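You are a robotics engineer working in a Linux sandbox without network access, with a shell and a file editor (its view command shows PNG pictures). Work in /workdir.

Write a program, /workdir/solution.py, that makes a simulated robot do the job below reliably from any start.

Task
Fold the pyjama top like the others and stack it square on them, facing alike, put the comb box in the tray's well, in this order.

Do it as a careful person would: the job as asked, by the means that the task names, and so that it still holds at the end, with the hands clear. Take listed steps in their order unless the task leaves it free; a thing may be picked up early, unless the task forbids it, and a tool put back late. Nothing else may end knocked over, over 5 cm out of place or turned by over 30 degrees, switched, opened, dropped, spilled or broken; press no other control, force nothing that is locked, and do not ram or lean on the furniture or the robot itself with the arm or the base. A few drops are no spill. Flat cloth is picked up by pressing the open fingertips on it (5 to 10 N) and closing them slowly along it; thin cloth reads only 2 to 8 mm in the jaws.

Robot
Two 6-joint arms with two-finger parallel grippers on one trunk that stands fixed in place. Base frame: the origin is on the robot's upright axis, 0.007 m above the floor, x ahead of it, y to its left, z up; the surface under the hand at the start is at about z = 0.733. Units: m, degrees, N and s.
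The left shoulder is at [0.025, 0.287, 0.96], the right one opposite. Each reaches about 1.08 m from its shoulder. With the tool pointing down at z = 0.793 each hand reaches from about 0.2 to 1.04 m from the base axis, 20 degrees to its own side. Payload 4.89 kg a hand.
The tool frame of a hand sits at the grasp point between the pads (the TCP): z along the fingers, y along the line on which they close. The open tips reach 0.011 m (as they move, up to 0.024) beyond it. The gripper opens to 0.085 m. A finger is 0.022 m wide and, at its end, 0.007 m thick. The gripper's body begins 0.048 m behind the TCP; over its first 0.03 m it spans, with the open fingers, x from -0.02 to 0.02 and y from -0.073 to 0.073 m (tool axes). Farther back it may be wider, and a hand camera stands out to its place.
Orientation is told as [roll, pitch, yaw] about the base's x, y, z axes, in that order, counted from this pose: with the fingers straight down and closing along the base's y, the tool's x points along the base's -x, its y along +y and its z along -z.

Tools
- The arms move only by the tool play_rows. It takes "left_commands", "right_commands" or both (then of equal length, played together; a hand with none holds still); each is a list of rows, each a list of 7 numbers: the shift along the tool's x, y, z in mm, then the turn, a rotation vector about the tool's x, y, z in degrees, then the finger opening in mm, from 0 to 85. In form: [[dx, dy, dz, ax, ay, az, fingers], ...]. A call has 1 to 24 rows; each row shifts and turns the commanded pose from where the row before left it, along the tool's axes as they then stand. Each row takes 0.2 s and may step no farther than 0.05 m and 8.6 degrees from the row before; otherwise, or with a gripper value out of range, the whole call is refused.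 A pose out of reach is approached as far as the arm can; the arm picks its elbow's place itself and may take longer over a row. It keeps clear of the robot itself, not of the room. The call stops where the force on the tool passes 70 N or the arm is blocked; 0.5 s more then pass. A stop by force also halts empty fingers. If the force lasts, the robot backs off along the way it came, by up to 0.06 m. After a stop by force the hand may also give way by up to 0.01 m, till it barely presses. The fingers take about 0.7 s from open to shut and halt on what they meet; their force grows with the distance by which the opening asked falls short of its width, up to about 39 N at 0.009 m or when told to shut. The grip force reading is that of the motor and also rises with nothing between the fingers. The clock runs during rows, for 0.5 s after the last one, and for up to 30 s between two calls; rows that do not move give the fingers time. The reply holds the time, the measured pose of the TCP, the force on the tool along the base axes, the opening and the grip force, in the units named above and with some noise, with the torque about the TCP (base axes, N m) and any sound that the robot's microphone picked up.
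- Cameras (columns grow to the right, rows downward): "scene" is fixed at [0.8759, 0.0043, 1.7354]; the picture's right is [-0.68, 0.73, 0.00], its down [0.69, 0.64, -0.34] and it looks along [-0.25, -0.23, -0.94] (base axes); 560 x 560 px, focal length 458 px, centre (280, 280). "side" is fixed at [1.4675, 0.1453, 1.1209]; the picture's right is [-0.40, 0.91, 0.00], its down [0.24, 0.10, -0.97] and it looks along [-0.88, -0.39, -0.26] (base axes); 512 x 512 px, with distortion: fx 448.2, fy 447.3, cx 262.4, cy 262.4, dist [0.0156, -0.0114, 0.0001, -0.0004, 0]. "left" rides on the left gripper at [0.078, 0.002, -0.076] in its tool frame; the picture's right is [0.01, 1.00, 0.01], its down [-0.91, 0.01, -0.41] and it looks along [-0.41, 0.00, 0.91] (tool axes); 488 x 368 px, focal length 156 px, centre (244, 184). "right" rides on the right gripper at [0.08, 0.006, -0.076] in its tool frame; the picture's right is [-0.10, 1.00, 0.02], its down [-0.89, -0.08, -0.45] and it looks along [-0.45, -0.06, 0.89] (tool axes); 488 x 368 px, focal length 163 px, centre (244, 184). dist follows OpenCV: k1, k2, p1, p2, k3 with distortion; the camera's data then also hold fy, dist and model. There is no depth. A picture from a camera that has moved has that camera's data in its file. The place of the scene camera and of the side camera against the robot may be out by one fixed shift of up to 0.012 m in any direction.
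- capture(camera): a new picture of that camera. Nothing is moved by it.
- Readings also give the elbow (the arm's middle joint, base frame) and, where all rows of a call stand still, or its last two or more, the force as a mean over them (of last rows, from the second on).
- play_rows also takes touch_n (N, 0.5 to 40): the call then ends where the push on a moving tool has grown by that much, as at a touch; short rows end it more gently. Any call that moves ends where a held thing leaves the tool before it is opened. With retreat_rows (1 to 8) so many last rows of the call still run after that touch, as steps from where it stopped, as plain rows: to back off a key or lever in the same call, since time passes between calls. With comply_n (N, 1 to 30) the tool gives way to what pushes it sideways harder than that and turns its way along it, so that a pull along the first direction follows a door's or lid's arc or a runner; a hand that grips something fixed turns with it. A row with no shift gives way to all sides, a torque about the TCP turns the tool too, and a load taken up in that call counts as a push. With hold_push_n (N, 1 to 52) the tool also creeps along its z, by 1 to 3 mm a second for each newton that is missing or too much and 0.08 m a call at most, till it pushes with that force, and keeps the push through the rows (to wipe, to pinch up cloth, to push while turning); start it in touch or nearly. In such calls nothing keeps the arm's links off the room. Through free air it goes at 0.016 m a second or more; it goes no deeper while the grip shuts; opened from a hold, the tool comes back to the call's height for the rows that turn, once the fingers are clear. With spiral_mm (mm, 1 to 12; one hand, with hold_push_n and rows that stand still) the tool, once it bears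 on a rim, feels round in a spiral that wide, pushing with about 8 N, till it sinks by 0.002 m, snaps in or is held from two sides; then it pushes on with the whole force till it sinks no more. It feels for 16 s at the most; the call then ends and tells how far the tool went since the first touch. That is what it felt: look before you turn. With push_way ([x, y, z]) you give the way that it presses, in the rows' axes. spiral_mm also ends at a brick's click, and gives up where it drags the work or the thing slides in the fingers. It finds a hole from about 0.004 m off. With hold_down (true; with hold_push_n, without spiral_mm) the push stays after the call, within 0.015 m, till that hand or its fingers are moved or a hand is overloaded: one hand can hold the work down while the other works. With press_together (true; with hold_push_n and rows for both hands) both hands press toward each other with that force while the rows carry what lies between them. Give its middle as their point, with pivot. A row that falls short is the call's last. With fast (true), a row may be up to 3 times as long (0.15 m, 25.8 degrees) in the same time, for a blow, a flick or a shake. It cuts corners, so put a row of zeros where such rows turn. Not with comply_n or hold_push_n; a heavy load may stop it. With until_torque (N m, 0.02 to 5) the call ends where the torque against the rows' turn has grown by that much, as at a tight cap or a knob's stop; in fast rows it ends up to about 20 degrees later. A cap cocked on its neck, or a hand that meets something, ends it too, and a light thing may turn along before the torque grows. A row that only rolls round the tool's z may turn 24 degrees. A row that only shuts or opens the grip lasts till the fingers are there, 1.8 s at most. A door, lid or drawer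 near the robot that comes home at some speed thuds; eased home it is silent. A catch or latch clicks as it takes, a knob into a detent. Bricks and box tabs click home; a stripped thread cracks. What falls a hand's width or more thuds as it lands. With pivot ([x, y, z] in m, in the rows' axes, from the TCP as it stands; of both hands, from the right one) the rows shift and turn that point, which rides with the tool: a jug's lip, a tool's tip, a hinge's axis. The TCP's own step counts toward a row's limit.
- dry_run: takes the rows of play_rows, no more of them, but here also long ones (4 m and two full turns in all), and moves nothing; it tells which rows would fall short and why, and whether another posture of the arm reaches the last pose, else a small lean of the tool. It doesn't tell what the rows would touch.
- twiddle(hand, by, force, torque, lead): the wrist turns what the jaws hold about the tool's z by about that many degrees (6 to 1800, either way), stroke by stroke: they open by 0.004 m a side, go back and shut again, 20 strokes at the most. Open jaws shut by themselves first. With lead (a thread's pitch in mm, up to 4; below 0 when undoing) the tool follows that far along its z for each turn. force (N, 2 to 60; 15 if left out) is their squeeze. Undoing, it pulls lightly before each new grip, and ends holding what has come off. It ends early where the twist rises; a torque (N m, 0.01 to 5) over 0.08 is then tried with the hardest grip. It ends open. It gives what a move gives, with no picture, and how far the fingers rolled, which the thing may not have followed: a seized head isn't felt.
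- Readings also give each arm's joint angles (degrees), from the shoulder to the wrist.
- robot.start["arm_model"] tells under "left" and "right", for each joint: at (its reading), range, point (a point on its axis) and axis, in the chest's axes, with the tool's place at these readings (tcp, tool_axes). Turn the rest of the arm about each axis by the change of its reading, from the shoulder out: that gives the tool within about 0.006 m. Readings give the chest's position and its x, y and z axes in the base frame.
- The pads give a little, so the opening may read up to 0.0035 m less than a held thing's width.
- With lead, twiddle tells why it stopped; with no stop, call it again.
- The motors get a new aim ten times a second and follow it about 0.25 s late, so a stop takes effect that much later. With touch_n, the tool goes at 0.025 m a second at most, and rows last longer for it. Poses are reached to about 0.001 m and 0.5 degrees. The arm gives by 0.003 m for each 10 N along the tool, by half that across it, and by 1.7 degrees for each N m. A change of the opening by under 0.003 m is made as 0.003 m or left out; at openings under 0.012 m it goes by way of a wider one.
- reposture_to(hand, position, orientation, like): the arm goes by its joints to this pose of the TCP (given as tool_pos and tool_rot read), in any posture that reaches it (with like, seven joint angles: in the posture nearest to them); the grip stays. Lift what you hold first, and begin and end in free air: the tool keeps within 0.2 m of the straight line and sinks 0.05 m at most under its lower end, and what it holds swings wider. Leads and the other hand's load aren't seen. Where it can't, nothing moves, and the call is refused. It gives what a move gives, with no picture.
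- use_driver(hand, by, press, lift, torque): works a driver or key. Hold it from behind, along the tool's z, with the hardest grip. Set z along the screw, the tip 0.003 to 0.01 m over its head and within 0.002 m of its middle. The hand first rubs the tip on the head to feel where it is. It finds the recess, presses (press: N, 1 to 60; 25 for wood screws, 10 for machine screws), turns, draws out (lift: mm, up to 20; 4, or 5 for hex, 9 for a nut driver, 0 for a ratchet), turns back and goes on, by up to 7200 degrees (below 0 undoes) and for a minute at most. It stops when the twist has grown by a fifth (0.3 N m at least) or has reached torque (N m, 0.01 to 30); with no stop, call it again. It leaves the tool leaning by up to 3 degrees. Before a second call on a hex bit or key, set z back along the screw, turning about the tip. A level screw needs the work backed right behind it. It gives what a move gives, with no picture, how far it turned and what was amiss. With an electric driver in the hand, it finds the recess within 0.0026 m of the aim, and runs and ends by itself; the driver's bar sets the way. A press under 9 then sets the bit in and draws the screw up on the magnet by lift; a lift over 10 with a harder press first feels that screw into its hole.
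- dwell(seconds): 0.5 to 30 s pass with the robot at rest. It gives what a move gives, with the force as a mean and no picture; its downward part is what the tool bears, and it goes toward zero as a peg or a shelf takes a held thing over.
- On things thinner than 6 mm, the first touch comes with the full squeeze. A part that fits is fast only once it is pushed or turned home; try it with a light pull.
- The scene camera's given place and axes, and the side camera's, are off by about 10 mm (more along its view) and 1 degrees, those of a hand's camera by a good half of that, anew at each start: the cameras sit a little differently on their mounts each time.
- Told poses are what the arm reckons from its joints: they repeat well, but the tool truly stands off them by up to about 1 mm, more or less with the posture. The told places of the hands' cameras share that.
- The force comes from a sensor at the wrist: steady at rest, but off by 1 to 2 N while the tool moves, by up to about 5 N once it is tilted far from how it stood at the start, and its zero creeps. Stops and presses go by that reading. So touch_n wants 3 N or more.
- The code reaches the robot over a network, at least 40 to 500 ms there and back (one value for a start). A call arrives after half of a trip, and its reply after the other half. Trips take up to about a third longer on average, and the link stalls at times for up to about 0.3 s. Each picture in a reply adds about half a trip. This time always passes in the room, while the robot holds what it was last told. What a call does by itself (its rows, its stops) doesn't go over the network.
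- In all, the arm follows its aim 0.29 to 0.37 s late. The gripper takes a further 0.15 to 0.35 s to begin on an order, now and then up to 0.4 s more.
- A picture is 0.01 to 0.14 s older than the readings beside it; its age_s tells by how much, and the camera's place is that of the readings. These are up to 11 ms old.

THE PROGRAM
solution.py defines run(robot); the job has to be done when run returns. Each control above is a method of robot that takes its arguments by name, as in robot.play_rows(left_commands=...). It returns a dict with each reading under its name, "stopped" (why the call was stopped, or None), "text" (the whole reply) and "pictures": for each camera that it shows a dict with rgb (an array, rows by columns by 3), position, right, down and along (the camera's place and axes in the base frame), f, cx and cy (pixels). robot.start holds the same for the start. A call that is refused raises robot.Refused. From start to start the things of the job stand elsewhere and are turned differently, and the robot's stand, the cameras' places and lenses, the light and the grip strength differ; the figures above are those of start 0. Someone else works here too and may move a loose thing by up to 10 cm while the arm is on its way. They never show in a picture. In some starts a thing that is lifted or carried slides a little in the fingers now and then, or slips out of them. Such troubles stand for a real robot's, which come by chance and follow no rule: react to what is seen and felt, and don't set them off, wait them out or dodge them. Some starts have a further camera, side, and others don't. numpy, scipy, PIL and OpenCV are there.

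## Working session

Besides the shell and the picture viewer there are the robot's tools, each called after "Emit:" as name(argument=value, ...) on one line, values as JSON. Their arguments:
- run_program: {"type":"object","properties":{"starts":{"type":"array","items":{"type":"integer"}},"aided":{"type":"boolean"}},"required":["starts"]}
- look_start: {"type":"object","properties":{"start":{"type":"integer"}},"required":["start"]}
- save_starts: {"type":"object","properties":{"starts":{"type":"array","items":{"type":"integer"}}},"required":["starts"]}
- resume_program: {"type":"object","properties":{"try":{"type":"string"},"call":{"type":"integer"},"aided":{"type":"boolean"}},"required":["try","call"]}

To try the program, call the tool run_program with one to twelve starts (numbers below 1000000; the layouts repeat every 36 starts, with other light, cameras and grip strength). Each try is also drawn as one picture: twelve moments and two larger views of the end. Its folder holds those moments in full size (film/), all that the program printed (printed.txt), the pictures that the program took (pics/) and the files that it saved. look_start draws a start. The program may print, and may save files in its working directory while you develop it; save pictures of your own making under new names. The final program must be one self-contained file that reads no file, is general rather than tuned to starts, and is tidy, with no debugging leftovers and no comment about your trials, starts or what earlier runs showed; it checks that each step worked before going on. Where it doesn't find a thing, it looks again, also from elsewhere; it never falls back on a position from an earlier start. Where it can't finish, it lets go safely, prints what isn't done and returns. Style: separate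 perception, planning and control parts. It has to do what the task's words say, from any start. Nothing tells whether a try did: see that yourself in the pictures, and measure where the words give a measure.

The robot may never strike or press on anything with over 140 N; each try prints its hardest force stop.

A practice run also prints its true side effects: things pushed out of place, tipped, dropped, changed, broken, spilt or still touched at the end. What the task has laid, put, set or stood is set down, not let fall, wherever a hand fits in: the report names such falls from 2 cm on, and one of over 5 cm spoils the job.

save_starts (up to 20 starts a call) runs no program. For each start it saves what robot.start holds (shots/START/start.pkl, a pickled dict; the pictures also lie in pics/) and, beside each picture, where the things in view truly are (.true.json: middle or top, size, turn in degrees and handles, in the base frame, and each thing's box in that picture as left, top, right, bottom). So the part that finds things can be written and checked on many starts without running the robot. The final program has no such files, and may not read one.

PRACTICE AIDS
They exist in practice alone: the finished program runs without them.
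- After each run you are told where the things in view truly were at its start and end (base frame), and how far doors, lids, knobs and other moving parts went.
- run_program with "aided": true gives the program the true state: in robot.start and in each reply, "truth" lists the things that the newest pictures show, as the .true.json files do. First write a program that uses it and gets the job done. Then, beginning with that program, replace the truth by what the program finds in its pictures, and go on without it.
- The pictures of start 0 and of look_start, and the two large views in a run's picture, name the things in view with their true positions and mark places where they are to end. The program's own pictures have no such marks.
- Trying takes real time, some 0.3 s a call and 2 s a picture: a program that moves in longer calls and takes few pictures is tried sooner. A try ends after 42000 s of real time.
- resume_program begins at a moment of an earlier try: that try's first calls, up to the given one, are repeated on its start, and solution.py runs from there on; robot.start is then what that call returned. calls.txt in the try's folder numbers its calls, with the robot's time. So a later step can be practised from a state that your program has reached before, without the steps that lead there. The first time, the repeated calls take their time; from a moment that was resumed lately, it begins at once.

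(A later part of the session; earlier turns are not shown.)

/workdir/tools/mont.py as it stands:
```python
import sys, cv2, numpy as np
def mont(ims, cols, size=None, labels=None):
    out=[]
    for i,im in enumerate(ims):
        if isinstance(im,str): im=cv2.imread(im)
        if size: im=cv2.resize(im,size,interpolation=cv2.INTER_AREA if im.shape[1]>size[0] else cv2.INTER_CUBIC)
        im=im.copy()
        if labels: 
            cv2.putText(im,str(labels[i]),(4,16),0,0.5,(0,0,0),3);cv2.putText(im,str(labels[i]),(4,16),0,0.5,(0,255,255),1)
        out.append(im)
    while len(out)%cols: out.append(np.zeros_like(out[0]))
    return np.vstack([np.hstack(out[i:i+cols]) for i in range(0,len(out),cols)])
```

View /workdir/view/sc0.png

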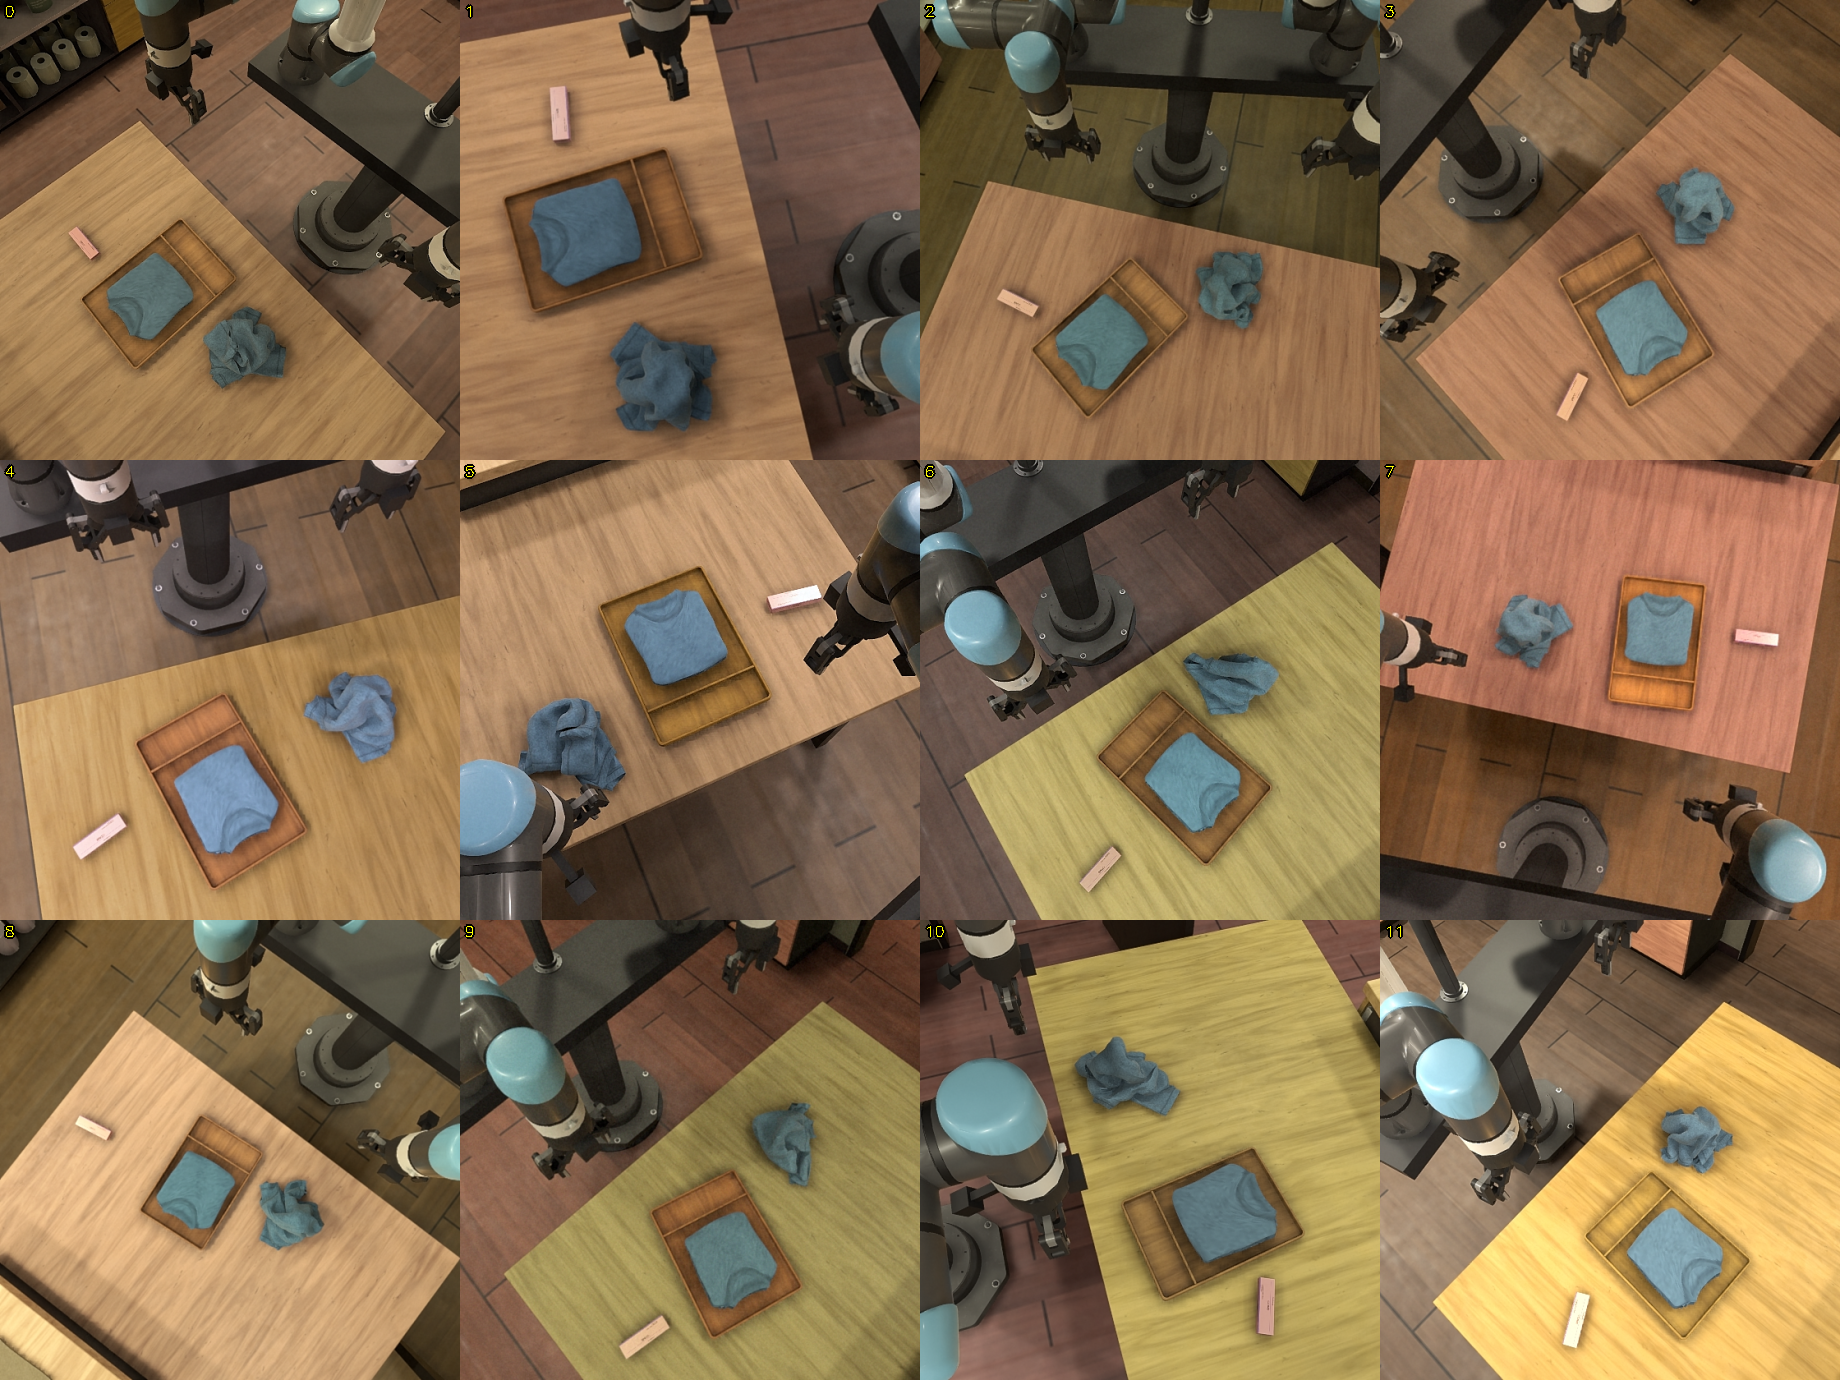

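View /workdir/view/sc1.png

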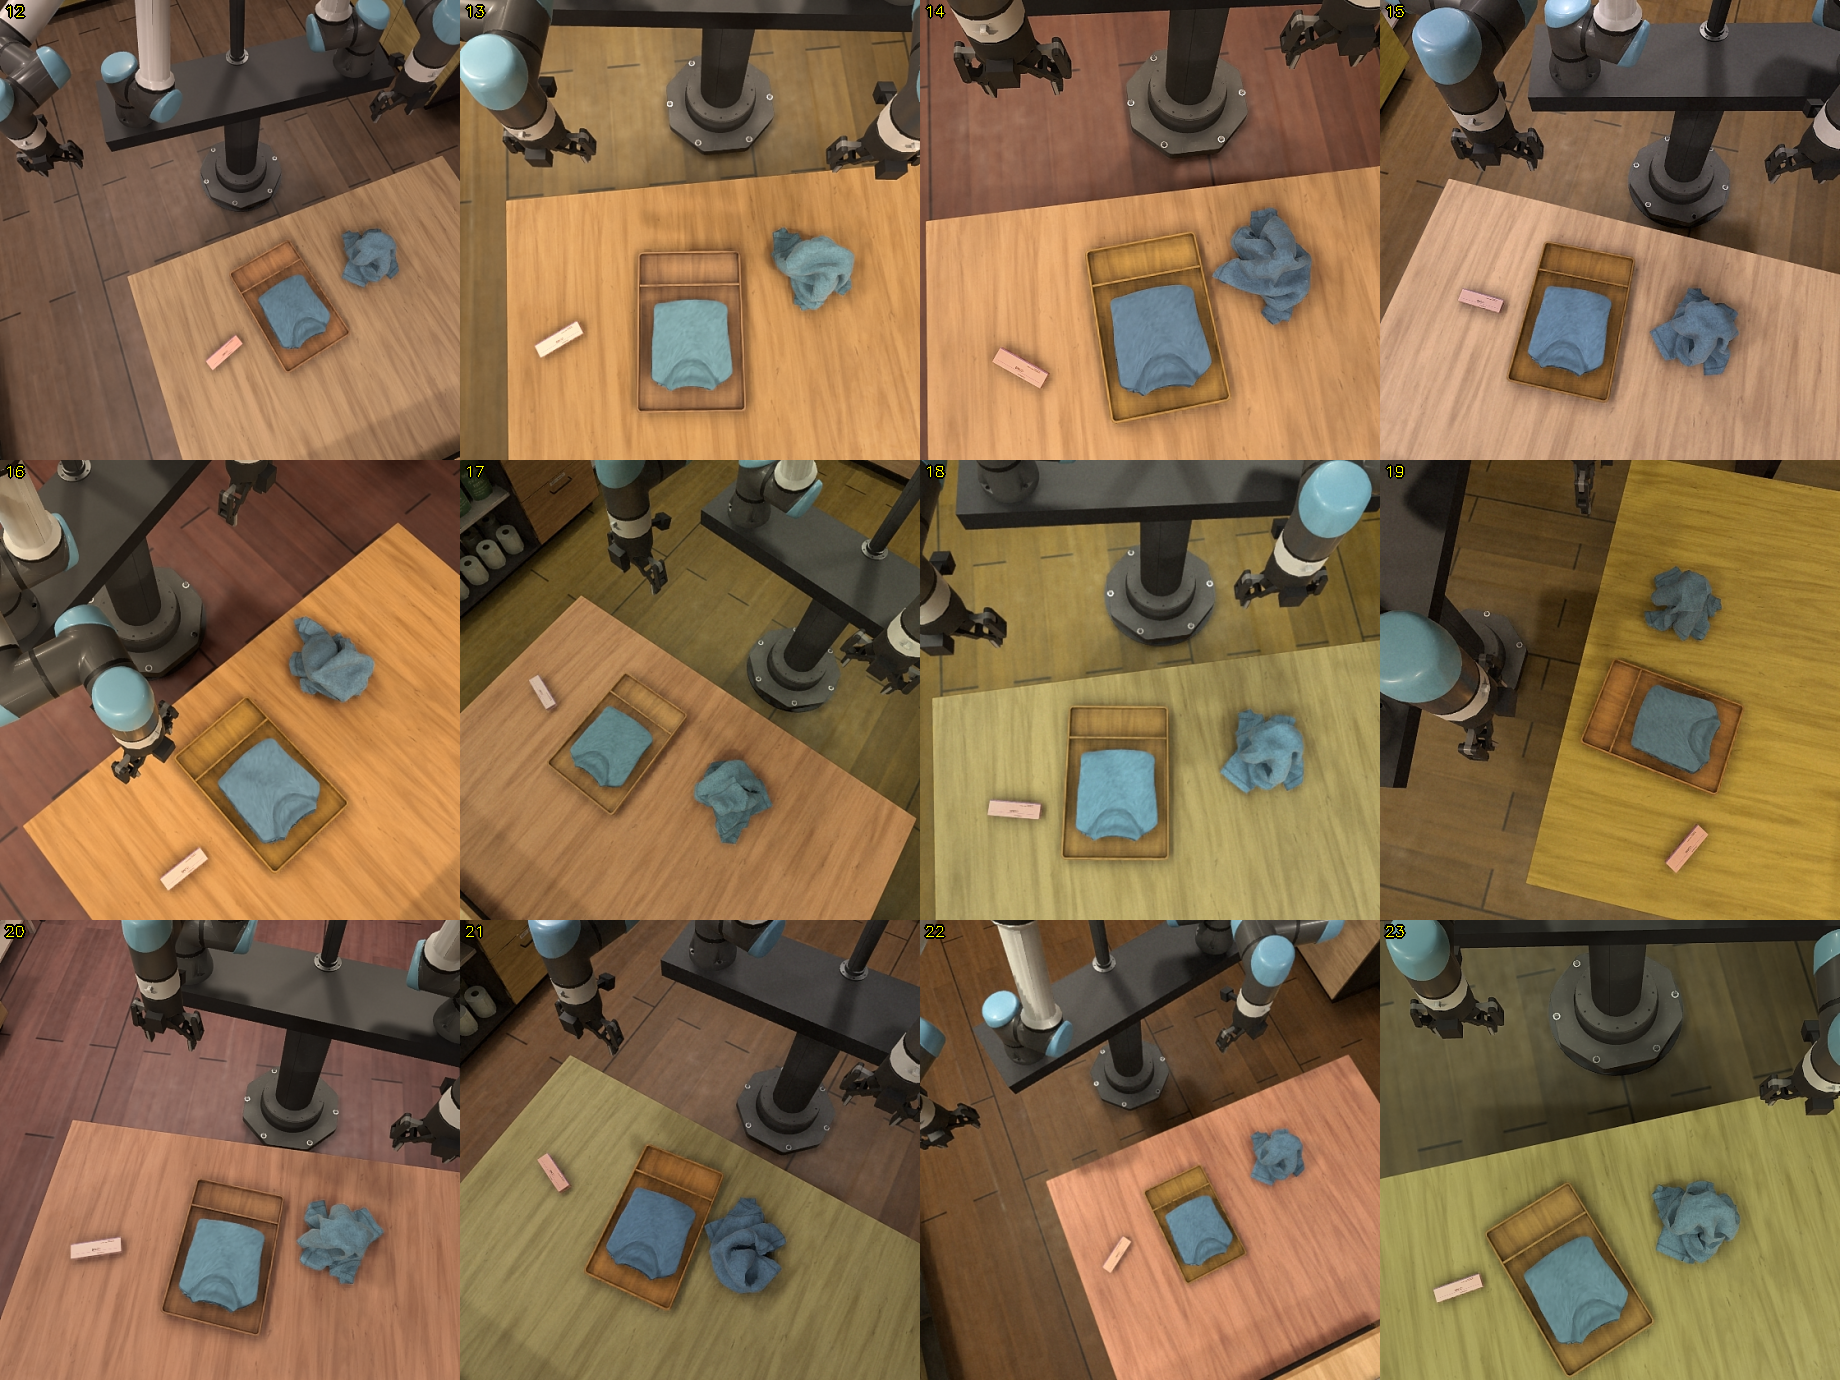

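View /workdir/view/sc2.png

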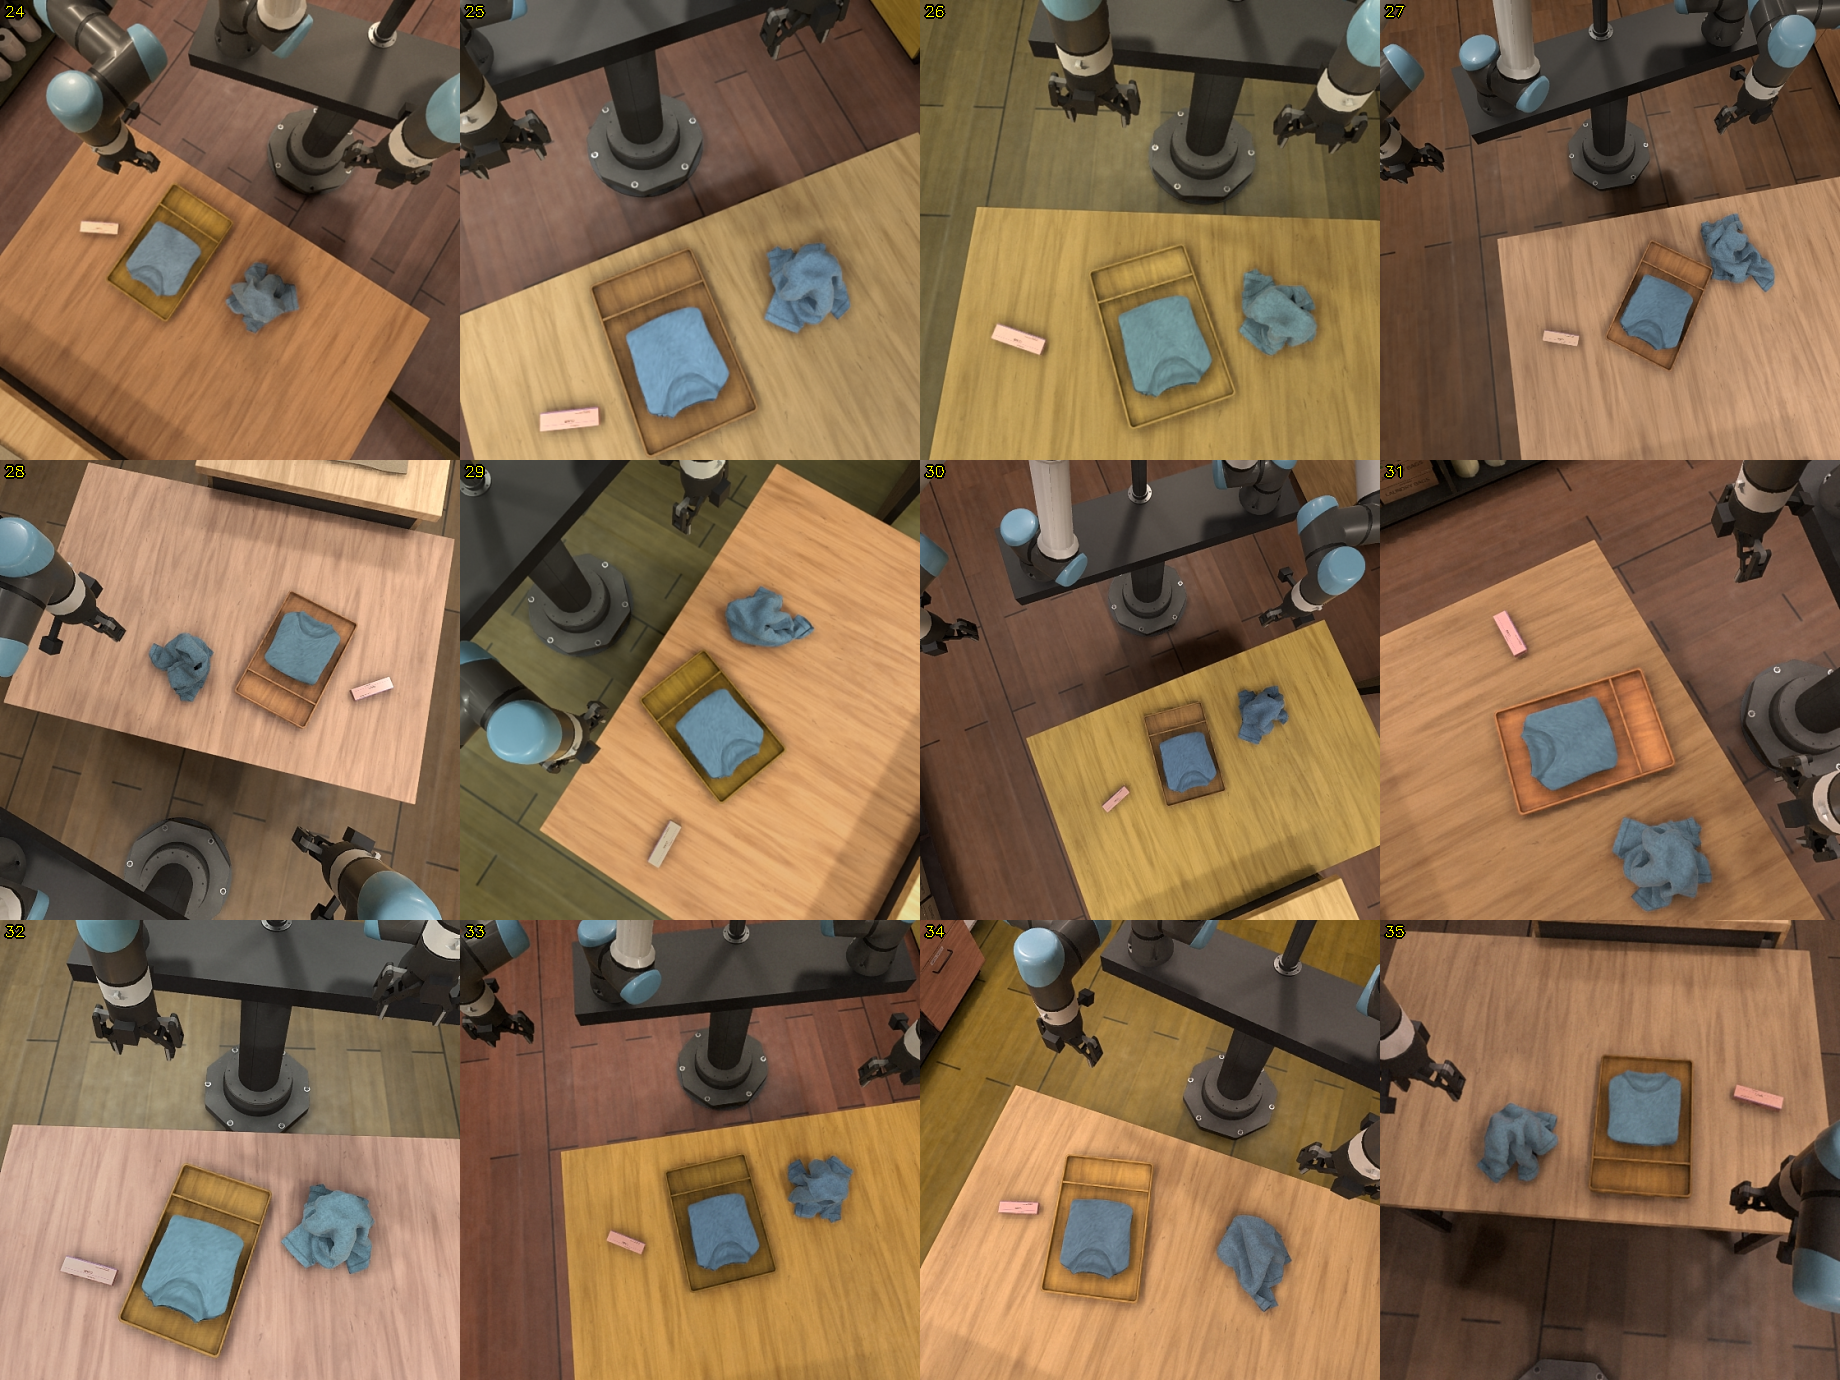

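```bash
cd /workdir && python3 - <<'E'
import json,pickle,sys
sys.path.insert(0,'tools')
from mont import *
for i in [1,2,5,6,9,15,32,35]:
    for c in ['scene','left','right','side']:
        for x in json.load(open(f'shots/{i}/pics/000_{c}.true.json'))['things']:
            if 'folded' in x['name']: print(i,c,x)
import numpy as np
def ortho(p,x0,x1,y0,y1,z,res):
    xs=np.arange(x1,x0,-res); ys=np.arange(y1,y0,-res)
    X,Y=np.meshgrid(xs,ys,indexing='ij')
    P=np.stack([X,Y,np.full_like(X,z)],-1)-p['position']
    d=P@p['along']
    u=p['cx']+p['f']*(P@p['right'])/d; v=p['cy']+p['f']*(P@p['down'])/d
    return cv2.remap(p['rgb'][...,::-1].copy(),u.astype('f4'),v.astype('f4'),cv2.INTER_CUBIC)
ims=[]
for i in range(36):
    d=pickle.load(open(f'shots/{i}/start.pkl','rb'))
    im=ortho(d['pictures']['scene'],0.3,1.5,-0.9,0.9,0.74,0.006)
    for x in (0.5,1.0): cv2.line(im,(0,int((1.5-x)/.006)),(300,int((1.5-x)/.006)),(0,255,0),1)
    for y in (-.5,0,.5): cv2.line(im,(int((.9-y)/.006),0),(int((.9-y)/.006),200),(0,255,0),1)
    ims.append(im)
cv2.imwrite('view/ortho.png',mont(ims,6,None,list(range(36))))
E
```

```text
1 scene {'name': 'folded pyjama top', 'centre': [0.86, -0.32, 0.765], 'corners': [[0.961, -0.268, 0.771], [0.762, -0.253, 0.764], [0.759, -0.383, 0.761], [0.932, -0.409, 0.773]], 'top_z': 0.775, 'box': [84, 217, 221, 349]}
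1 scene {'name': 'folded pyjama top', 'centre': [0.863, -0.323, 0.746], 'corners': [[0.941, -0.247, 0.753], [0.767, -0.254, 0.746], [0.761, -0.383, 0.743], [0.933, -0.413, 0.754]], 'top_z': 0.755, 'box': [123, 316, 215, 348]}
1 left {'name': 'folded pyjama top', 'centre': [0.86, -0.32, 0.765], 'corners': [[0.961, -0.268, 0.771], [0.762, -0.253, 0.764], [0.759, -0.383, 0.761], [0.932, -0.409, 0.773]], 'top_z': 0.775, 'box': [91, 213, 159, 262]}
1 left {'name': 'folded pyjama top', 'centre': [0.863, -0.323, 0.746], 'corners': [[0.941, -0.247, 0.753], [0.767, -0.254, 0.746], [0.761, -0.383, 0.743], [0.933, -0.413, 0.754]], 'top_z': 0.755, 'box': [97, 210, 162, 234]}
1 right {'name': 'folded pyjama top', 'centre': [0.86, -0.32, 0.765], 'corners': [[0.961, -0.268, 0.771], [0.762, -0.253, 0.764], [0.759, -0.383, 0.761], [0.932, -0.409, 0.773]], 'top_z': 0.775, 'box': [270, 228, 368, 305]}
1 right {'name': 'folded pyjama top', 'centre': [0.863, -0.323, 0.746], 'corners': [[0.941, -0.247, 0.753], [0.767, -0.254, 0.746], [0.761, -0.383, 0.743], [0.933, -0.413, 0.754]], 'top_z': 0.755, 'box': [268, 224, 359, 286]}
1 side {'name': 'folded pyjama top', 'centre': [0.86, -0.32, 0.765], 'corners': [[0.961, -0.268, 0.771], [0.762, -0.253, 0.764], [0.759, -0.383, 0.761], [0.932, -0.409, 0.773]], 'top_z': 0.775, 'box': [267, 293, 427, 391]}
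1 side {'name': 'folded pyjama top', 'centre': [0.863, -0.323, 0.746], 'corners': [[0.941, -0.247, 0.753], [0.767, -0.254, 0.746], [0.761, -0.383, 0.743], [0.933, -0.413, 0.754]], 'top_z': 0.755, 'box': [268, 343, 426, 405]}
2 scene {'name': 'folded pyjama top', 'centre': [0.951, -0.213, 0.764], 'corners': [[0.919, -0.099, 0.764], [0.834, -0.196, 0.76], [0.95, -0.327, 0.773], [1.062, -0.237, 0.77]], 'top_z': 0.775, 'box': [165, 358, 278, 474]}
2 left {'name': 'folded pyjama top', 'centre': [0.951, -0.213, 0.764], 'corners': [[0.919, -0.099, 0.764], [0.834, -0.196, 0.76], [0.95, -0.327, 0.773], [1.062, -0.237, 0.77]], 'top_z': 0.775, 'box': [61, 195, 135, 249]}
2 right {'name': 'folded pyjama top', 'centre': [0.951, -0.213, 0.764], 'corners': [[0.919, -0.099, 0.764], [0.834, -0.196, 0.76], [0.95, -0.327, 0.773], [1.062, -0.237, 0.77]], 'top_z': 0.775, 'box': [238, 230, 308, 274]}
2 side {'name': 'folded pyjama top', 'centre': [0.951, -0.213, 0.764], 'corners': [[0.919, -0.099, 0.764], [0.834, -0.196, 0.76], [0.95, -0.327, 0.773], [1.062, -0.237, 0.77]], 'top_z': 0.775, 'box': [173, 337, 339, 456]}
5 scene {'name': 'folded pyjama top', 'centre': [0.808, -0.402, 0.776], 'corners': [[0.917, -0.368, 0.782], [0.724, -0.318, 0.775], [0.698, -0.445, 0.772], [0.863, -0.502, 0.784]], 'top_z': 0.786, 'box': [200, 157, 326, 273]}
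5 scene {'name': 'folded pyjama top', 'centre': [0.811, -0.405, 0.756], 'corners': [[0.901, -0.344, 0.763], [0.729, -0.32, 0.757], [0.7, -0.446, 0.754], [0.863, -0.506, 0.765]], 'top_z': 0.766, 'box': [232, 238, 325, 275]}
5 left {'name': 'folded pyjama top', 'centre': [0.808, -0.402, 0.776], 'corners': [[0.917, -0.368, 0.782], [0.724, -0.318, 0.775], [0.698, -0.445, 0.772], [0.863, -0.502, 0.784]], 'top_z': 0.786, 'box': [4, 229, 112, 302]}
5 left {'name': 'folded pyjama top', 'centre': [0.811, -0.405, 0.756], 'corners': [[0.901, -0.344, 0.763], [0.729, -0.32, 0.757], [0.7, -0.446, 0.754], [0.863, -0.506, 0.765]], 'top_z': 0.766, 'box': [15, 224, 115, 288]}
5 right {'name': 'folded pyjama top', 'centre': [0.808, -0.402, 0.776], 'corners': [[0.917, -0.368, 0.782], [0.724, -0.318, 0.775], [0.698, -0.445, 0.772], [0.863, -0.502, 0.784]], 'top_z': 0.786, 'box': [236, 229, 310, 288]}
5 right {'name': 'folded pyjama top', 'centre': [0.811, -0.405, 0.756], 'corners': [[0.901, -0.344, 0.763], [0.729, -0.32, 0.757], [0.7, -0.446, 0.754], [0.863, -0.506, 0.765]], 'top_z': 0.766, 'box': [234, 225, 304, 274]}
5 side {'name': 'folded pyjama top', 'centre': [0.808, -0.402, 0.776], 'corners': [[0.917, -0.368, 0.782], [0.724, -0.318, 0.775], [0.698, -0.445, 0.772], [0.863, -0.502, 0.784]], 'top_z': 0.786, 'box': [52, 291, 190, 377]}
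5 side {'name': 'folded pyjama top', 'centre': [0.811, -0.405, 0.756], 'corners': [[0.901, -0.344, 0.763], [0.729, -0.32, 0.757], [0.7, -0.446, 0.754], [0.863, -0.506, 0.765]], 'top_z': 0.766, 'box': [51, 338, 188, 387]}
6 scene {'name': 'folded pyjama top', 'centre': [0.933, -0.14, 0.766], 'corners': [[1.019, -0.065, 0.772], [0.823, -0.098, 0.766], [0.85, -0.225, 0.762], [1.024, -0.209, 0.774]], 'top_z': 0.777, 'box': [274, 332, 390, 452]}
6 scene {'name': 'folded pyjama top', 'centre': [0.937, -0.142, 0.747], 'corners': [[0.995, -0.05, 0.754], [0.828, -0.098, 0.747], [0.852, -0.225, 0.745], [1.026, -0.213, 0.755]], 'top_z': 0.757, 'box': [274, 390, 386, 454]}
6 left {'name': 'folded pyjama top', 'centre': [0.933, -0.14, 0.766], 'corners': [[1.019, -0.065, 0.772], [0.823, -0.098, 0.766], [0.85, -0.225, 0.762], [1.024, -0.209, 0.774]], 'top_z': 0.777, 'box': [95, 224, 169, 270]}
6 left {'name': 'folded pyjama top', 'centre': [0.937, -0.142, 0.747], 'corners': [[0.995, -0.05, 0.754], [0.828, -0.098, 0.747], [0.852, -0.225, 0.745], [1.026, -0.213, 0.755]], 'top_z': 0.757, 'box': [100, 221, 170, 260]}
6 right {'name': 'folded pyjama top', 'centre': [0.933, -0.14, 0.766], 'corners': [[1.019, -0.065, 0.772], [0.823, -0.098, 0.766], [0.85, -0.225, 0.762], [1.024, -0.209, 0.774]], 'top_z': 0.777, 'box': [270, 212, 343, 280]}
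6 right {'name': 'folded pyjama top', 'centre': [0.937, -0.142, 0.747], 'corners': [[0.995, -0.05, 0.754], [0.828, -0.098, 0.747], [0.852, -0.225, 0.745], [1.026, -0.213, 0.755]], 'top_z': 0.757, 'box': [268, 210, 337, 271]}
6 side {'name': 'folded pyjama top', 'centre': [0.933, -0.14, 0.766], 'corners': [[1.019, -0.065, 0.772], [0.823, -0.098, 0.766], [0.85, -0.225, 0.762], [1.024, -0.209, 0.774]], 'top_z': 0.777, 'box': [91, 295, 220, 373]}
6 side {'name': 'folded pyjama top', 'centre': [0.937, -0.142, 0.747], 'corners': [[0.995, -0.05, 0.754], [0.828, -0.098, 0.747], [0.852, -0.225, 0.745], [1.026, -0.213, 0.755]], 'top_z': 0.757, 'box': [90, 329, 219, 383]}
9 scene {'name': 'folded pyjama top', 'centre': [0.91, -0.265, 0.764], 'corners': [[0.836, -0.173, 0.763], [0.796, -0.296, 0.76], [0.954, -0.37, 0.772], [1.006, -0.212, 0.771]], 'top_z': 0.774, 'box': [274, 355, 386, 472]}
9 left {'name': 'folded pyjama top', 'centre': [0.91, -0.265, 0.764], 'corners': [[0.836, -0.173, 0.763], [0.796, -0.296, 0.76], [0.954, -0.37, 0.772], [1.006, -0.212, 0.771]], 'top_z': 0.774, 'box': [56, 250, 124, 306]}
9 right {'name': 'folded pyjama top', 'centre': [0.91, -0.265, 0.764], 'corners': [[0.836, -0.173, 0.763], [0.796, -0.296, 0.76], [0.954, -0.37, 0.772], [1.006, -0.212, 0.771]], 'top_z': 0.774, 'box': [241, 204, 306, 253]}
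9 side {'name': 'folded pyjama top', 'centre': [0.91, -0.265, 0.764], 'corners': [[0.836, -0.173, 0.763], [0.796, -0.296, 0.76], [0.954, -0.37, 0.772], [1.006, -0.212, 0.771]], 'top_z': 0.774, 'box': [31, 289, 147, 363]}
15 scene {'name': 'folded pyjama top', 'centre': [0.81, -0.401, 0.766], 'corners': [[0.917, -0.364, 0.772], [0.724, -0.32, 0.765], [0.701, -0.447, 0.762], [0.867, -0.499, 0.774]], 'top_z': 0.776, 'box': [180, 348, 282, 457]}
15 scene {'name': 'folded pyjama top', 'centre': [0.812, -0.404, 0.746], 'corners': [[0.92, -0.37, 0.752], [0.728, -0.321, 0.747], [0.702, -0.448, 0.744], [0.868, -0.504, 0.755]], 'top_z': 0.756, 'box': [180, 376, 281, 459]}
15 left {'name': 'folded pyjama top', 'centre': [0.81, -0.401, 0.766], 'corners': [[0.917, -0.364, 0.772], [0.724, -0.32, 0.765], [0.701, -0.447, 0.762], [0.867, -0.499, 0.774]], 'top_z': 0.776, 'box': [0, 198, 81, 269]}
15 left {'name': 'folded pyjama top', 'centre': [0.812, -0.404, 0.746], 'corners': [[0.92, -0.37, 0.752], [0.728, -0.321, 0.747], [0.702, -0.448, 0.744], [0.868, -0.504, 0.755]], 'top_z': 0.756, 'box': [0, 194, 85, 258]}
15 right {'name': 'folded pyjama top', 'centre': [0.81, -0.401, 0.766], 'corners': [[0.917, -0.364, 0.772], [0.724, -0.32, 0.765], [0.701, -0.447, 0.762], [0.867, -0.499, 0.774]], 'top_z': 0.776, 'box': [233, 210, 306, 271]}
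15 right {'name': 'folded pyjama top', 'centre': [0.812, -0.404, 0.746], 'corners': [[0.92, -0.37, 0.752], [0.728, -0.321, 0.747], [0.702, -0.448, 0.744], [0.868, -0.504, 0.755]], 'top_z': 0.756, 'box': [231, 207, 299, 257]}
15 side {'name': 'folded pyjama top', 'centre': [0.81, -0.401, 0.766], 'corners': [[0.917, -0.364, 0.772], [0.724, -0.32, 0.765], [0.701, -0.447, 0.762], [0.867, -0.499, 0.774]], 'top_z': 0.776, 'box': [62, 310, 201, 384]}
15 side {'name': 'folded pyjama top', 'centre': [0.812, -0.404, 0.746], 'corners': [[0.92, -0.37, 0.752], [0.728, -0.321, 0.747], [0.702, -0.448, 0.744], [0.868, -0.504, 0.755]], 'top_z': 0.756, 'box': [62, 344, 198, 396]}
32 scene {'name': 'folded pyjama top', 'centre': [0.913, -0.065, 0.776], 'corners': [[0.827, 0.016, 0.775], [0.804, -0.111, 0.772], [0.971, -0.164, 0.784], [1.021, -0.029, 0.782]], 'top_z': 0.786, 'box': [173, 359, 297, 489]}
32 left {'name': 'folded pyjama top', 'centre': [0.913, -0.065, 0.776], 'corners': [[0.827, 0.016, 0.775], [0.804, -0.111, 0.772], [0.971, -0.164, 0.784], [1.021, -0.029, 0.782]], 'top_z': 0.786, 'box': [130, 244, 188, 286]}
32 right {'name': 'folded pyjama top', 'centre': [0.913, -0.065, 0.776], 'corners': [[0.827, 0.016, 0.775], [0.804, -0.111, 0.772], [0.971, -0.164, 0.784], [1.021, -0.029, 0.782]], 'top_z': 0.786, 'box': [240, 243, 303, 300]}
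32 side {'name': 'folded pyjama top', 'centre': [0.913, -0.065, 0.776], 'corners': [[0.827, 0.016, 0.775], [0.804, -0.111, 0.772], [0.971, -0.164, 0.784], [1.021, -0.029, 0.782]], 'top_z': 0.786, 'box': [88, 338, 232, 412]}
35 scene {'name': 'folded pyjama top', 'centre': [0.868, -0.069, 0.778], 'corners': [[0.958, 0.0, 0.784], [0.76, -0.02, 0.777], [0.779, -0.148, 0.774], [0.954, -0.144, 0.786]], 'top_z': 0.788, 'box': [277, 183, 366, 273]}
35 left {'name': 'folded pyjama top', 'centre': [0.868, -0.069, 0.778], 'corners': [[0.958, 0.0, 0.784], [0.76, -0.02, 0.777], [0.779, -0.148, 0.774], [0.954, -0.144, 0.786]], 'top_z': 0.788, 'box': [76, 183, 164, 242]}
35 right {'name': 'folded pyjama top', 'centre': [0.868, -0.069, 0.778], 'corners': [[0.958, 0.0, 0.784], [0.76, -0.02, 0.777], [0.779, -0.148, 0.774], [0.954, -0.144, 0.786]], 'top_z': 0.788, 'box': [317, 216, 389, 279]}
35 side {'name': 'folded pyjama top', 'centre': [0.868, -0.069, 0.778], 'corners': [[0.958, 0.0, 0.784], [0.76, -0.02, 0.777], [0.779, -0.148, 0.774], [0.954, -0.144, 0.786]], 'top_z': 0.788, 'box': [161, 315, 275, 377]}
```

View /workdir/view/ortho.png

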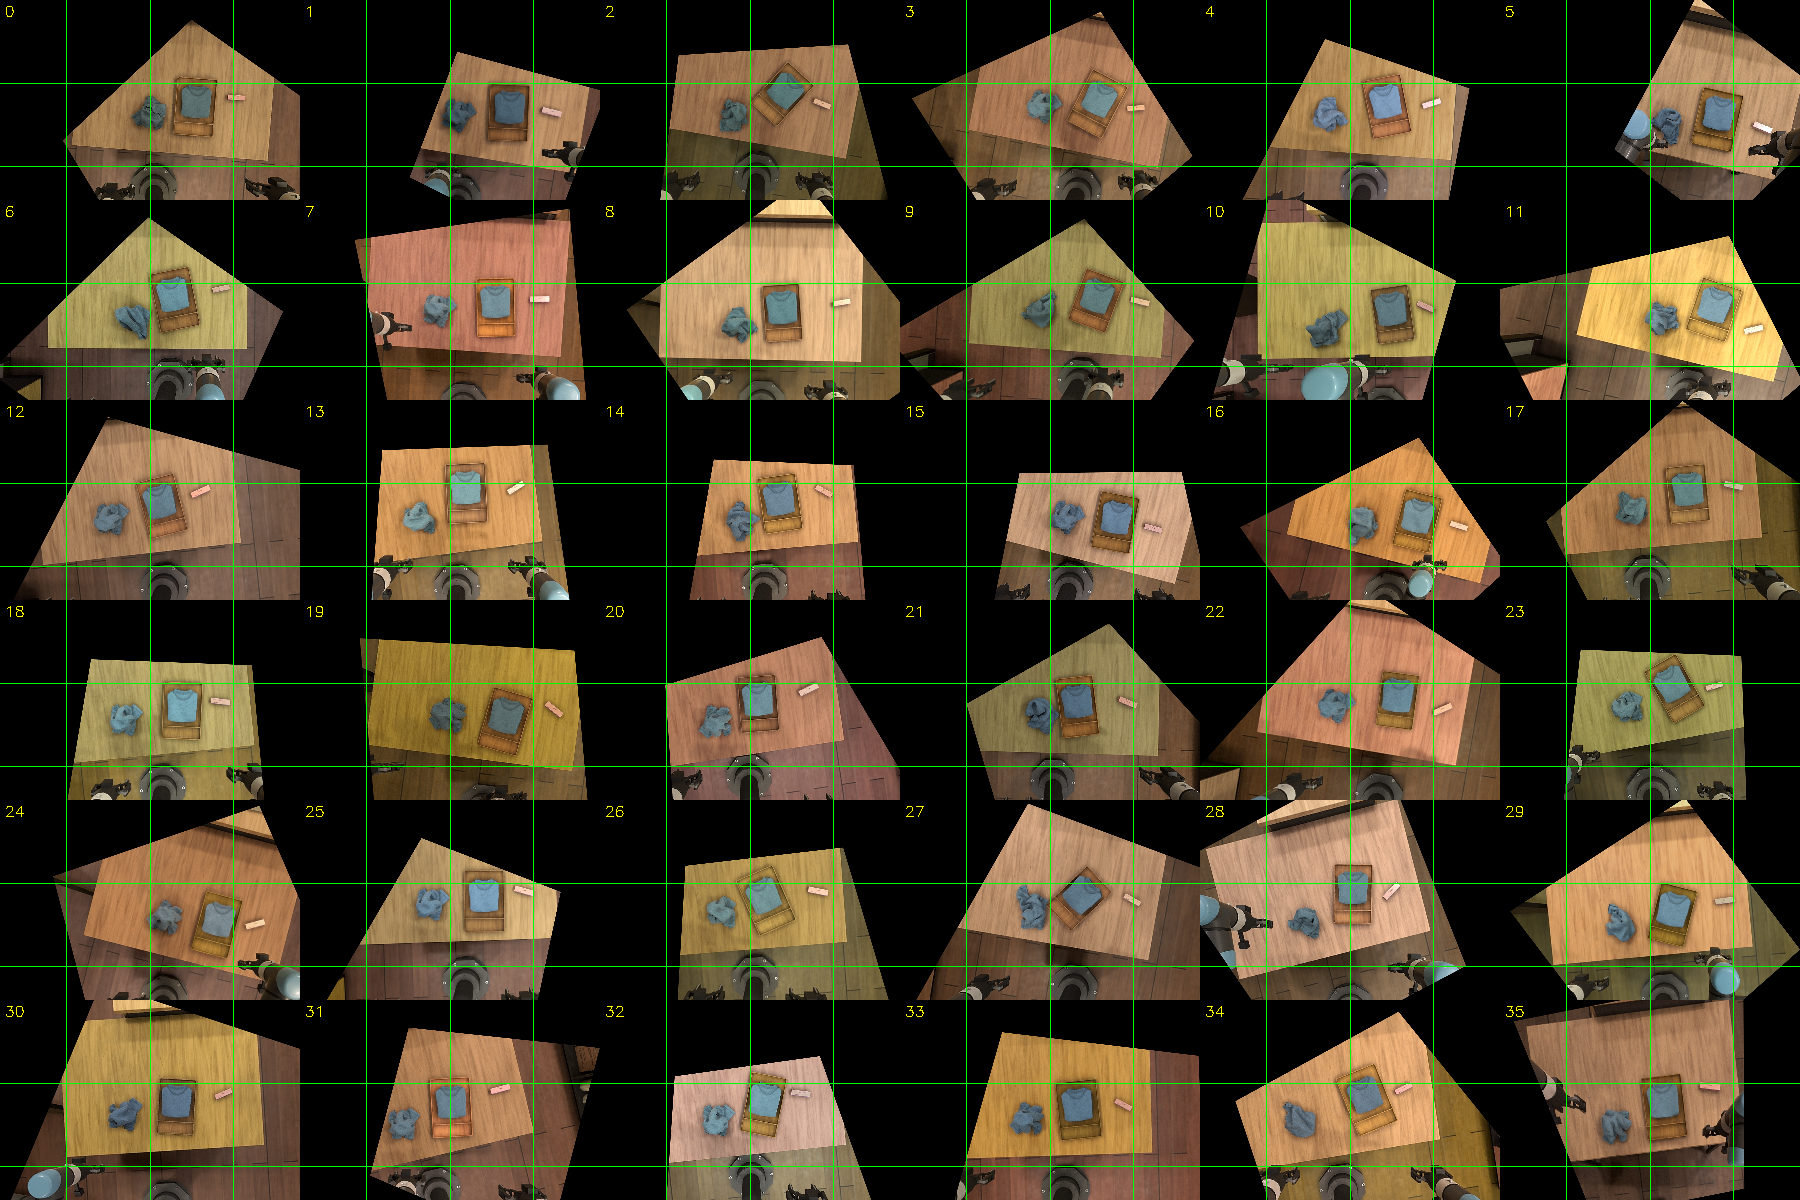

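```bash
cd /workdir && mkdir -p exp && cat > exp/base.py <<'E'
import time, pickle, os
import numpy as np, cv2
from scipy.spatial.transform import Rotation as Rot

HANDS=("left","right")
DOWN=np.diag([-1.,1.,-1.])
def rot_of(rpy): return Rot.from_euler("xyz",rpy,degrees=True).as_matrix()@DOWN
def rpy_of(R): return Rot.from_matrix(R@DOWN.T).as_euler("xyz",degrees=True)

class Arms:
    def __init__(s,robot):
        s.robot=robot; s.last=robot.start; s.n=0
        s.grip={h:(85. if s.last[h+"_grip_width"]>0.08 else (0. if s.last[h+"_grip_width"]<0.012 else 1000*s.last[h+"_grip_width"])) for h in HANDS}
        s.t0=time.time()
    def pos(s,h): return np.array(s.last[h+"_tool_pos"])
    def rot(s,h): return rot_of(s.last[h+"_tool_rot"])
    def force(s,h): return np.array(s.last[h+"_contact_force"])
    def width(s,h): return s.last[h+"_grip_width"]
    def say(s,tag=""):
        r=s.last
        print(f"[{tag}] wall {time.time()-s.t0:.0f} t={r['clock']} stop={r['stopped']}",*[f"{h[0]}:{r[h+'_tool_pos']}{r[h+'_tool_rot']} F{r[h+'_contact_force']} w{r[h+'_grip_width']} g{r[h+'_grip_force']}" for h in HANDS], list(r.get('pictures',{})),flush=True)
    def truth(s):
        t=s.last.get('truth')
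        if t is None: return None
        if isinstance(t,dict): t=t.get('things',t)
        for x in t:
            if x['name'].startswith('blue'): return x
    def play(s,rows,**kw):
        s.last=s.robot.play_rows(**{h+"_commands":[[float(v) for v in r] for r in rr] for h,rr in rows.items()},**kw)
        for h in rows: s.grip[h]=rows[h][-1][6]
        return s.last
    def move(s,step=0.04,turn=8.,n=None,opts={},**goals):
        """goals: hand=(pos,R,grip)"""
        G={}
        N=1
        for h,(p,R,g) in goals.items():
            p0,R0=s.pos(h),s.rot(h)
            p=p0 if p is None else np.array(p,float); R=R0 if R is None else R; g=s.grip[h] if g is None else g
            rv=Rot.from_matrix(R0.T@R).as_rotvec()
            N=max(N,int(np.ceil(np.linalg.norm(p-p0)/step)),int(np.ceil(np.degrees(np.linalg.norm(rv))/turn)))
            G[h]=(p0,R0,p,rv,s.grip[h],g)
        N=max(N,n or 1)
        rows={}
        for h,(p0,R0,p,rv,g0,g) in G.items():
            rows[h]=[]
            for i in range(N):
                Ri=R0@Rot.from_rotvec(rv*i/N).as_matrix()
                rows[h].append([*(Ri.T@(p-p0)/N*1000),*np.degrees(rv/N),g0+(g-g0)*(i+1)/N])
        for i in range(0,N,24):
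            s.play({h:r[i:i+24] for h,r in rows.items()},**opts)
            if s.last['stopped']: break
        return s.last
    def cap(s,c,tag=""):
        r=s.robot.capture(camera=c)
        p=r['pictures'][c]
        s.lastcap=r
        s.n+=1
        return p
E
cat > exp/e1.py <<'E'
def run(robot):
    a=Arms(robot)
    print(os.getcwd(), [m for m in dir(robot) if not m.startswith('_')])
    print(robot.start.get('truth'))
    t=a.truth()
    c=np.array(t['centre'])
    a.move(left=([c[0],c[1],0.95],rot_of([0,0,0]),85)); a.say('above'); print(a.last['text'])
    a.cap('left'); print(a.lastcap['text'], a.lastcap.keys()); a.say('cap')
    a.move(left=([c[0],c[1],0.79],None,85)); a.say('down')
    a.move(left=(None,None,0),n=5); a.say('shut')
    a.move(left=([0.8,0.15,1.25],None,0)); a.say('up'); print(a.truth())
    a.cap('side');a.say('cap'); a.cap('scene');a.say('cap'); a.cap('left'); a.cap('right')
    print(a.lastcap.get('truth'))
    a.last=robot.dwell(seconds=2); a.say('dwell')
E
cat exp/base.py exp/e1.py > solution.py
```

```text
(no output)
```

Emit:
run_program(starts=[0], aided=true)

```text
start 0: the program ran to its end; ended at 30 s after 10 calls; force stops 0; side effects: pyjama top is still touched; picture: runs/003_start0/film.png
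truly, at the start (base frame, m): blue pyjama top middle [0.811, 0.022, 0.762], its own corners (two of the hem, then the upper outer ends) [[0.714, -0.001, 0.736], [0.818, -0.013, 0.735], [0.806, -0.059, 0.772], [0.797, 0.125, 0.734]], the middle of its top edge [0.919, 0.048, 0.744], 23% lying open; comb box middle [0.91, -0.487, 0.742], turned -94.0 degrees; tray's well top [0.721, -0.231, 0.738], turned -95.0 degrees
truly, at the end (base frame, m): blue pyjama top middle [0.794, 0.128, 1.071], its own corners (two of the hem, then the upper outer ends) [[0.727, 0.065, 0.973], [0.802, 0.108, 1.053], [0.789, 0.091, 1.096], [0.754, 0.171, 0.887]], the middle of its top edge [0.889, 0.128, 1.052], 14% lying open; comb box middle [0.91, -0.487, 0.742], turned -94.0 degrees; tray's well top [0.721, -0.231, 0.738], turned -95.0 degrees
, 90.0, -14.8]
right_elbow: [0.0611, -0.413, 1.3851]
left joints allow a turn about the tool's z of: [190.0, -150.0]
chest position: [0.0001, -0.0001, 0.96]
chest axes: [[1.0, -0.0001, -0.0001], [0.0001, 1.0, 0.0], [0.0001, 0.0, 1.0]]
taken dict_keys(['stopped', 'text', 'taken', 'truth', 'pictures'])
[cap] wall 2 t=2.8 stop=None l:[0.8113, 0.0213, 0.95][0.0, 0.1, 0.0] F[-0.1, -0.3, -0.1] w0.0853 g0.1 r:[0.5635, -0.414, 1.0754][0.0, 0.0, 0.0] F[0.9, 0.3, -0.2] w0.0853 g0.1 []
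[down] wall 5 t=5.2 stop=None l:[0.8115, 0.0221, 0.7908][-0.1, 0.0, 0.0] F[-0.2, -0.6, 0.8] w0.0853 g0.0 r:[0.5633, -0.4139, 1.0755][0.0, 0.0, 0.0] F[1.1, 0.4, -0.5] w0.0853 g0.1 []
[shut] wall 123 t=22.7 stop=None l:[0.8118, 0.0223, 0.7905][0.0, 0.0, 0.0] F[-0.3, -0.1, 1.0] w0.0083 g31.9 r:[0.5634, -0.4138, 1.0755][0.0, 0.0, 0.0] F[1.0, 0.2, -0.3] w0.0853 g0.0 []
[up] wall 148 t=25.6 stop=None l:[0.8001, 0.1269, 1.1638][-0.1, 0.0, 0.0] F[-0.1, 0.1, -0.6] w0.0083 g31.2 r:[0.5635, -0.4137, 1.0754][0.0, 0.0, 0.0] F[0.9, 0.4, -0.2] w0.0853 g0.1 []
{'name': 'blue pyjama top', 'centre': [0.794, 0.129, 1.071], 'corners': [[0.728, 0.215, 0.961], [0.724, 0.067, 0.973], [0.833, 0.06, 1.086], [0.894, 0.122, 1.01]], 'top_z': 1.174, 'own_corners': [[0.724, 0.067, 0.973], [0.801, 0.109, 1.053], [0.789, 0.092, 1.096], [0.752, 0.177, 0.888]], 'lies_open': 0.15, 'neck': [0.888, 0.128, 1.052]}
[cap] wall 151 t=25.6 stop=None l:[0.8001, 0.1269, 1.1638][-0.1, 0.0, 0.0] F[-0.1, 0.1, -0.6] w0.0083 g31.2 r:[0.5635, -0.4137, 1.0754][0.0, 0.0, 0.0] F[0.9, 0.4, -0.2] w0.0853 g0.1 []
[cap] wall 154 t=25.6 stop=None l:[0.8001, 0.1269, 1.1638][-0.1, 0.0, 0.0] F[-0.1, 0.1, -0.6] w0.0083 g31.2 r:[0.5635, -0.4137, 1.0754][0.0, 0.0, 0.0] F[0.9, 0.4, -0.2] w0.0853 g0.1 []
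[{'name': 'blue pyjama top', 'centre': [0.794, 0.127, 1.071], 'corners': [[0.723, 0.208, 0.96], [0.726, 0.065, 0.973], [0.833, 0.06, 1.086], [0.895, 0.12, 1.011]], 'top_z': 1.175, 'own_corners': [[0.726, 0.065, 0.973], [0.802, 0.108, 1.053], [0.789, 0.091, 1.096], [0.753, 0.171, 0.887]], 'lies_open': 0.14, 'neck': [0.888, 0.128, 1.052]}, {'name': 'comb box', 'centre': [0.91, -0.487, 0.742], 'size': [0.104, 0.03, 0.017], 'yaw': -94.0, 'tilt': 0, 'foot_top_z': [0.733, 0.75]}, {'name': "tray's well", 'top': [0.721, -0.231, 0.738], 'size': [0.225, 0.066], 'yaw': -95.0}]
[dwell] wall 182 t=30.4 stop=None l:[0.8002, 0.1265, 1.1637][-0.1, -0.1, 0.0] F[-0.4, 0.0, -0.4] w0.0083 g31.6 r:[0.5634, -0.4137, 1.0754][0.0, 0.0, 0.0] F[0.9, 0.4, 0.0] w0.0853 g0.0 []
```

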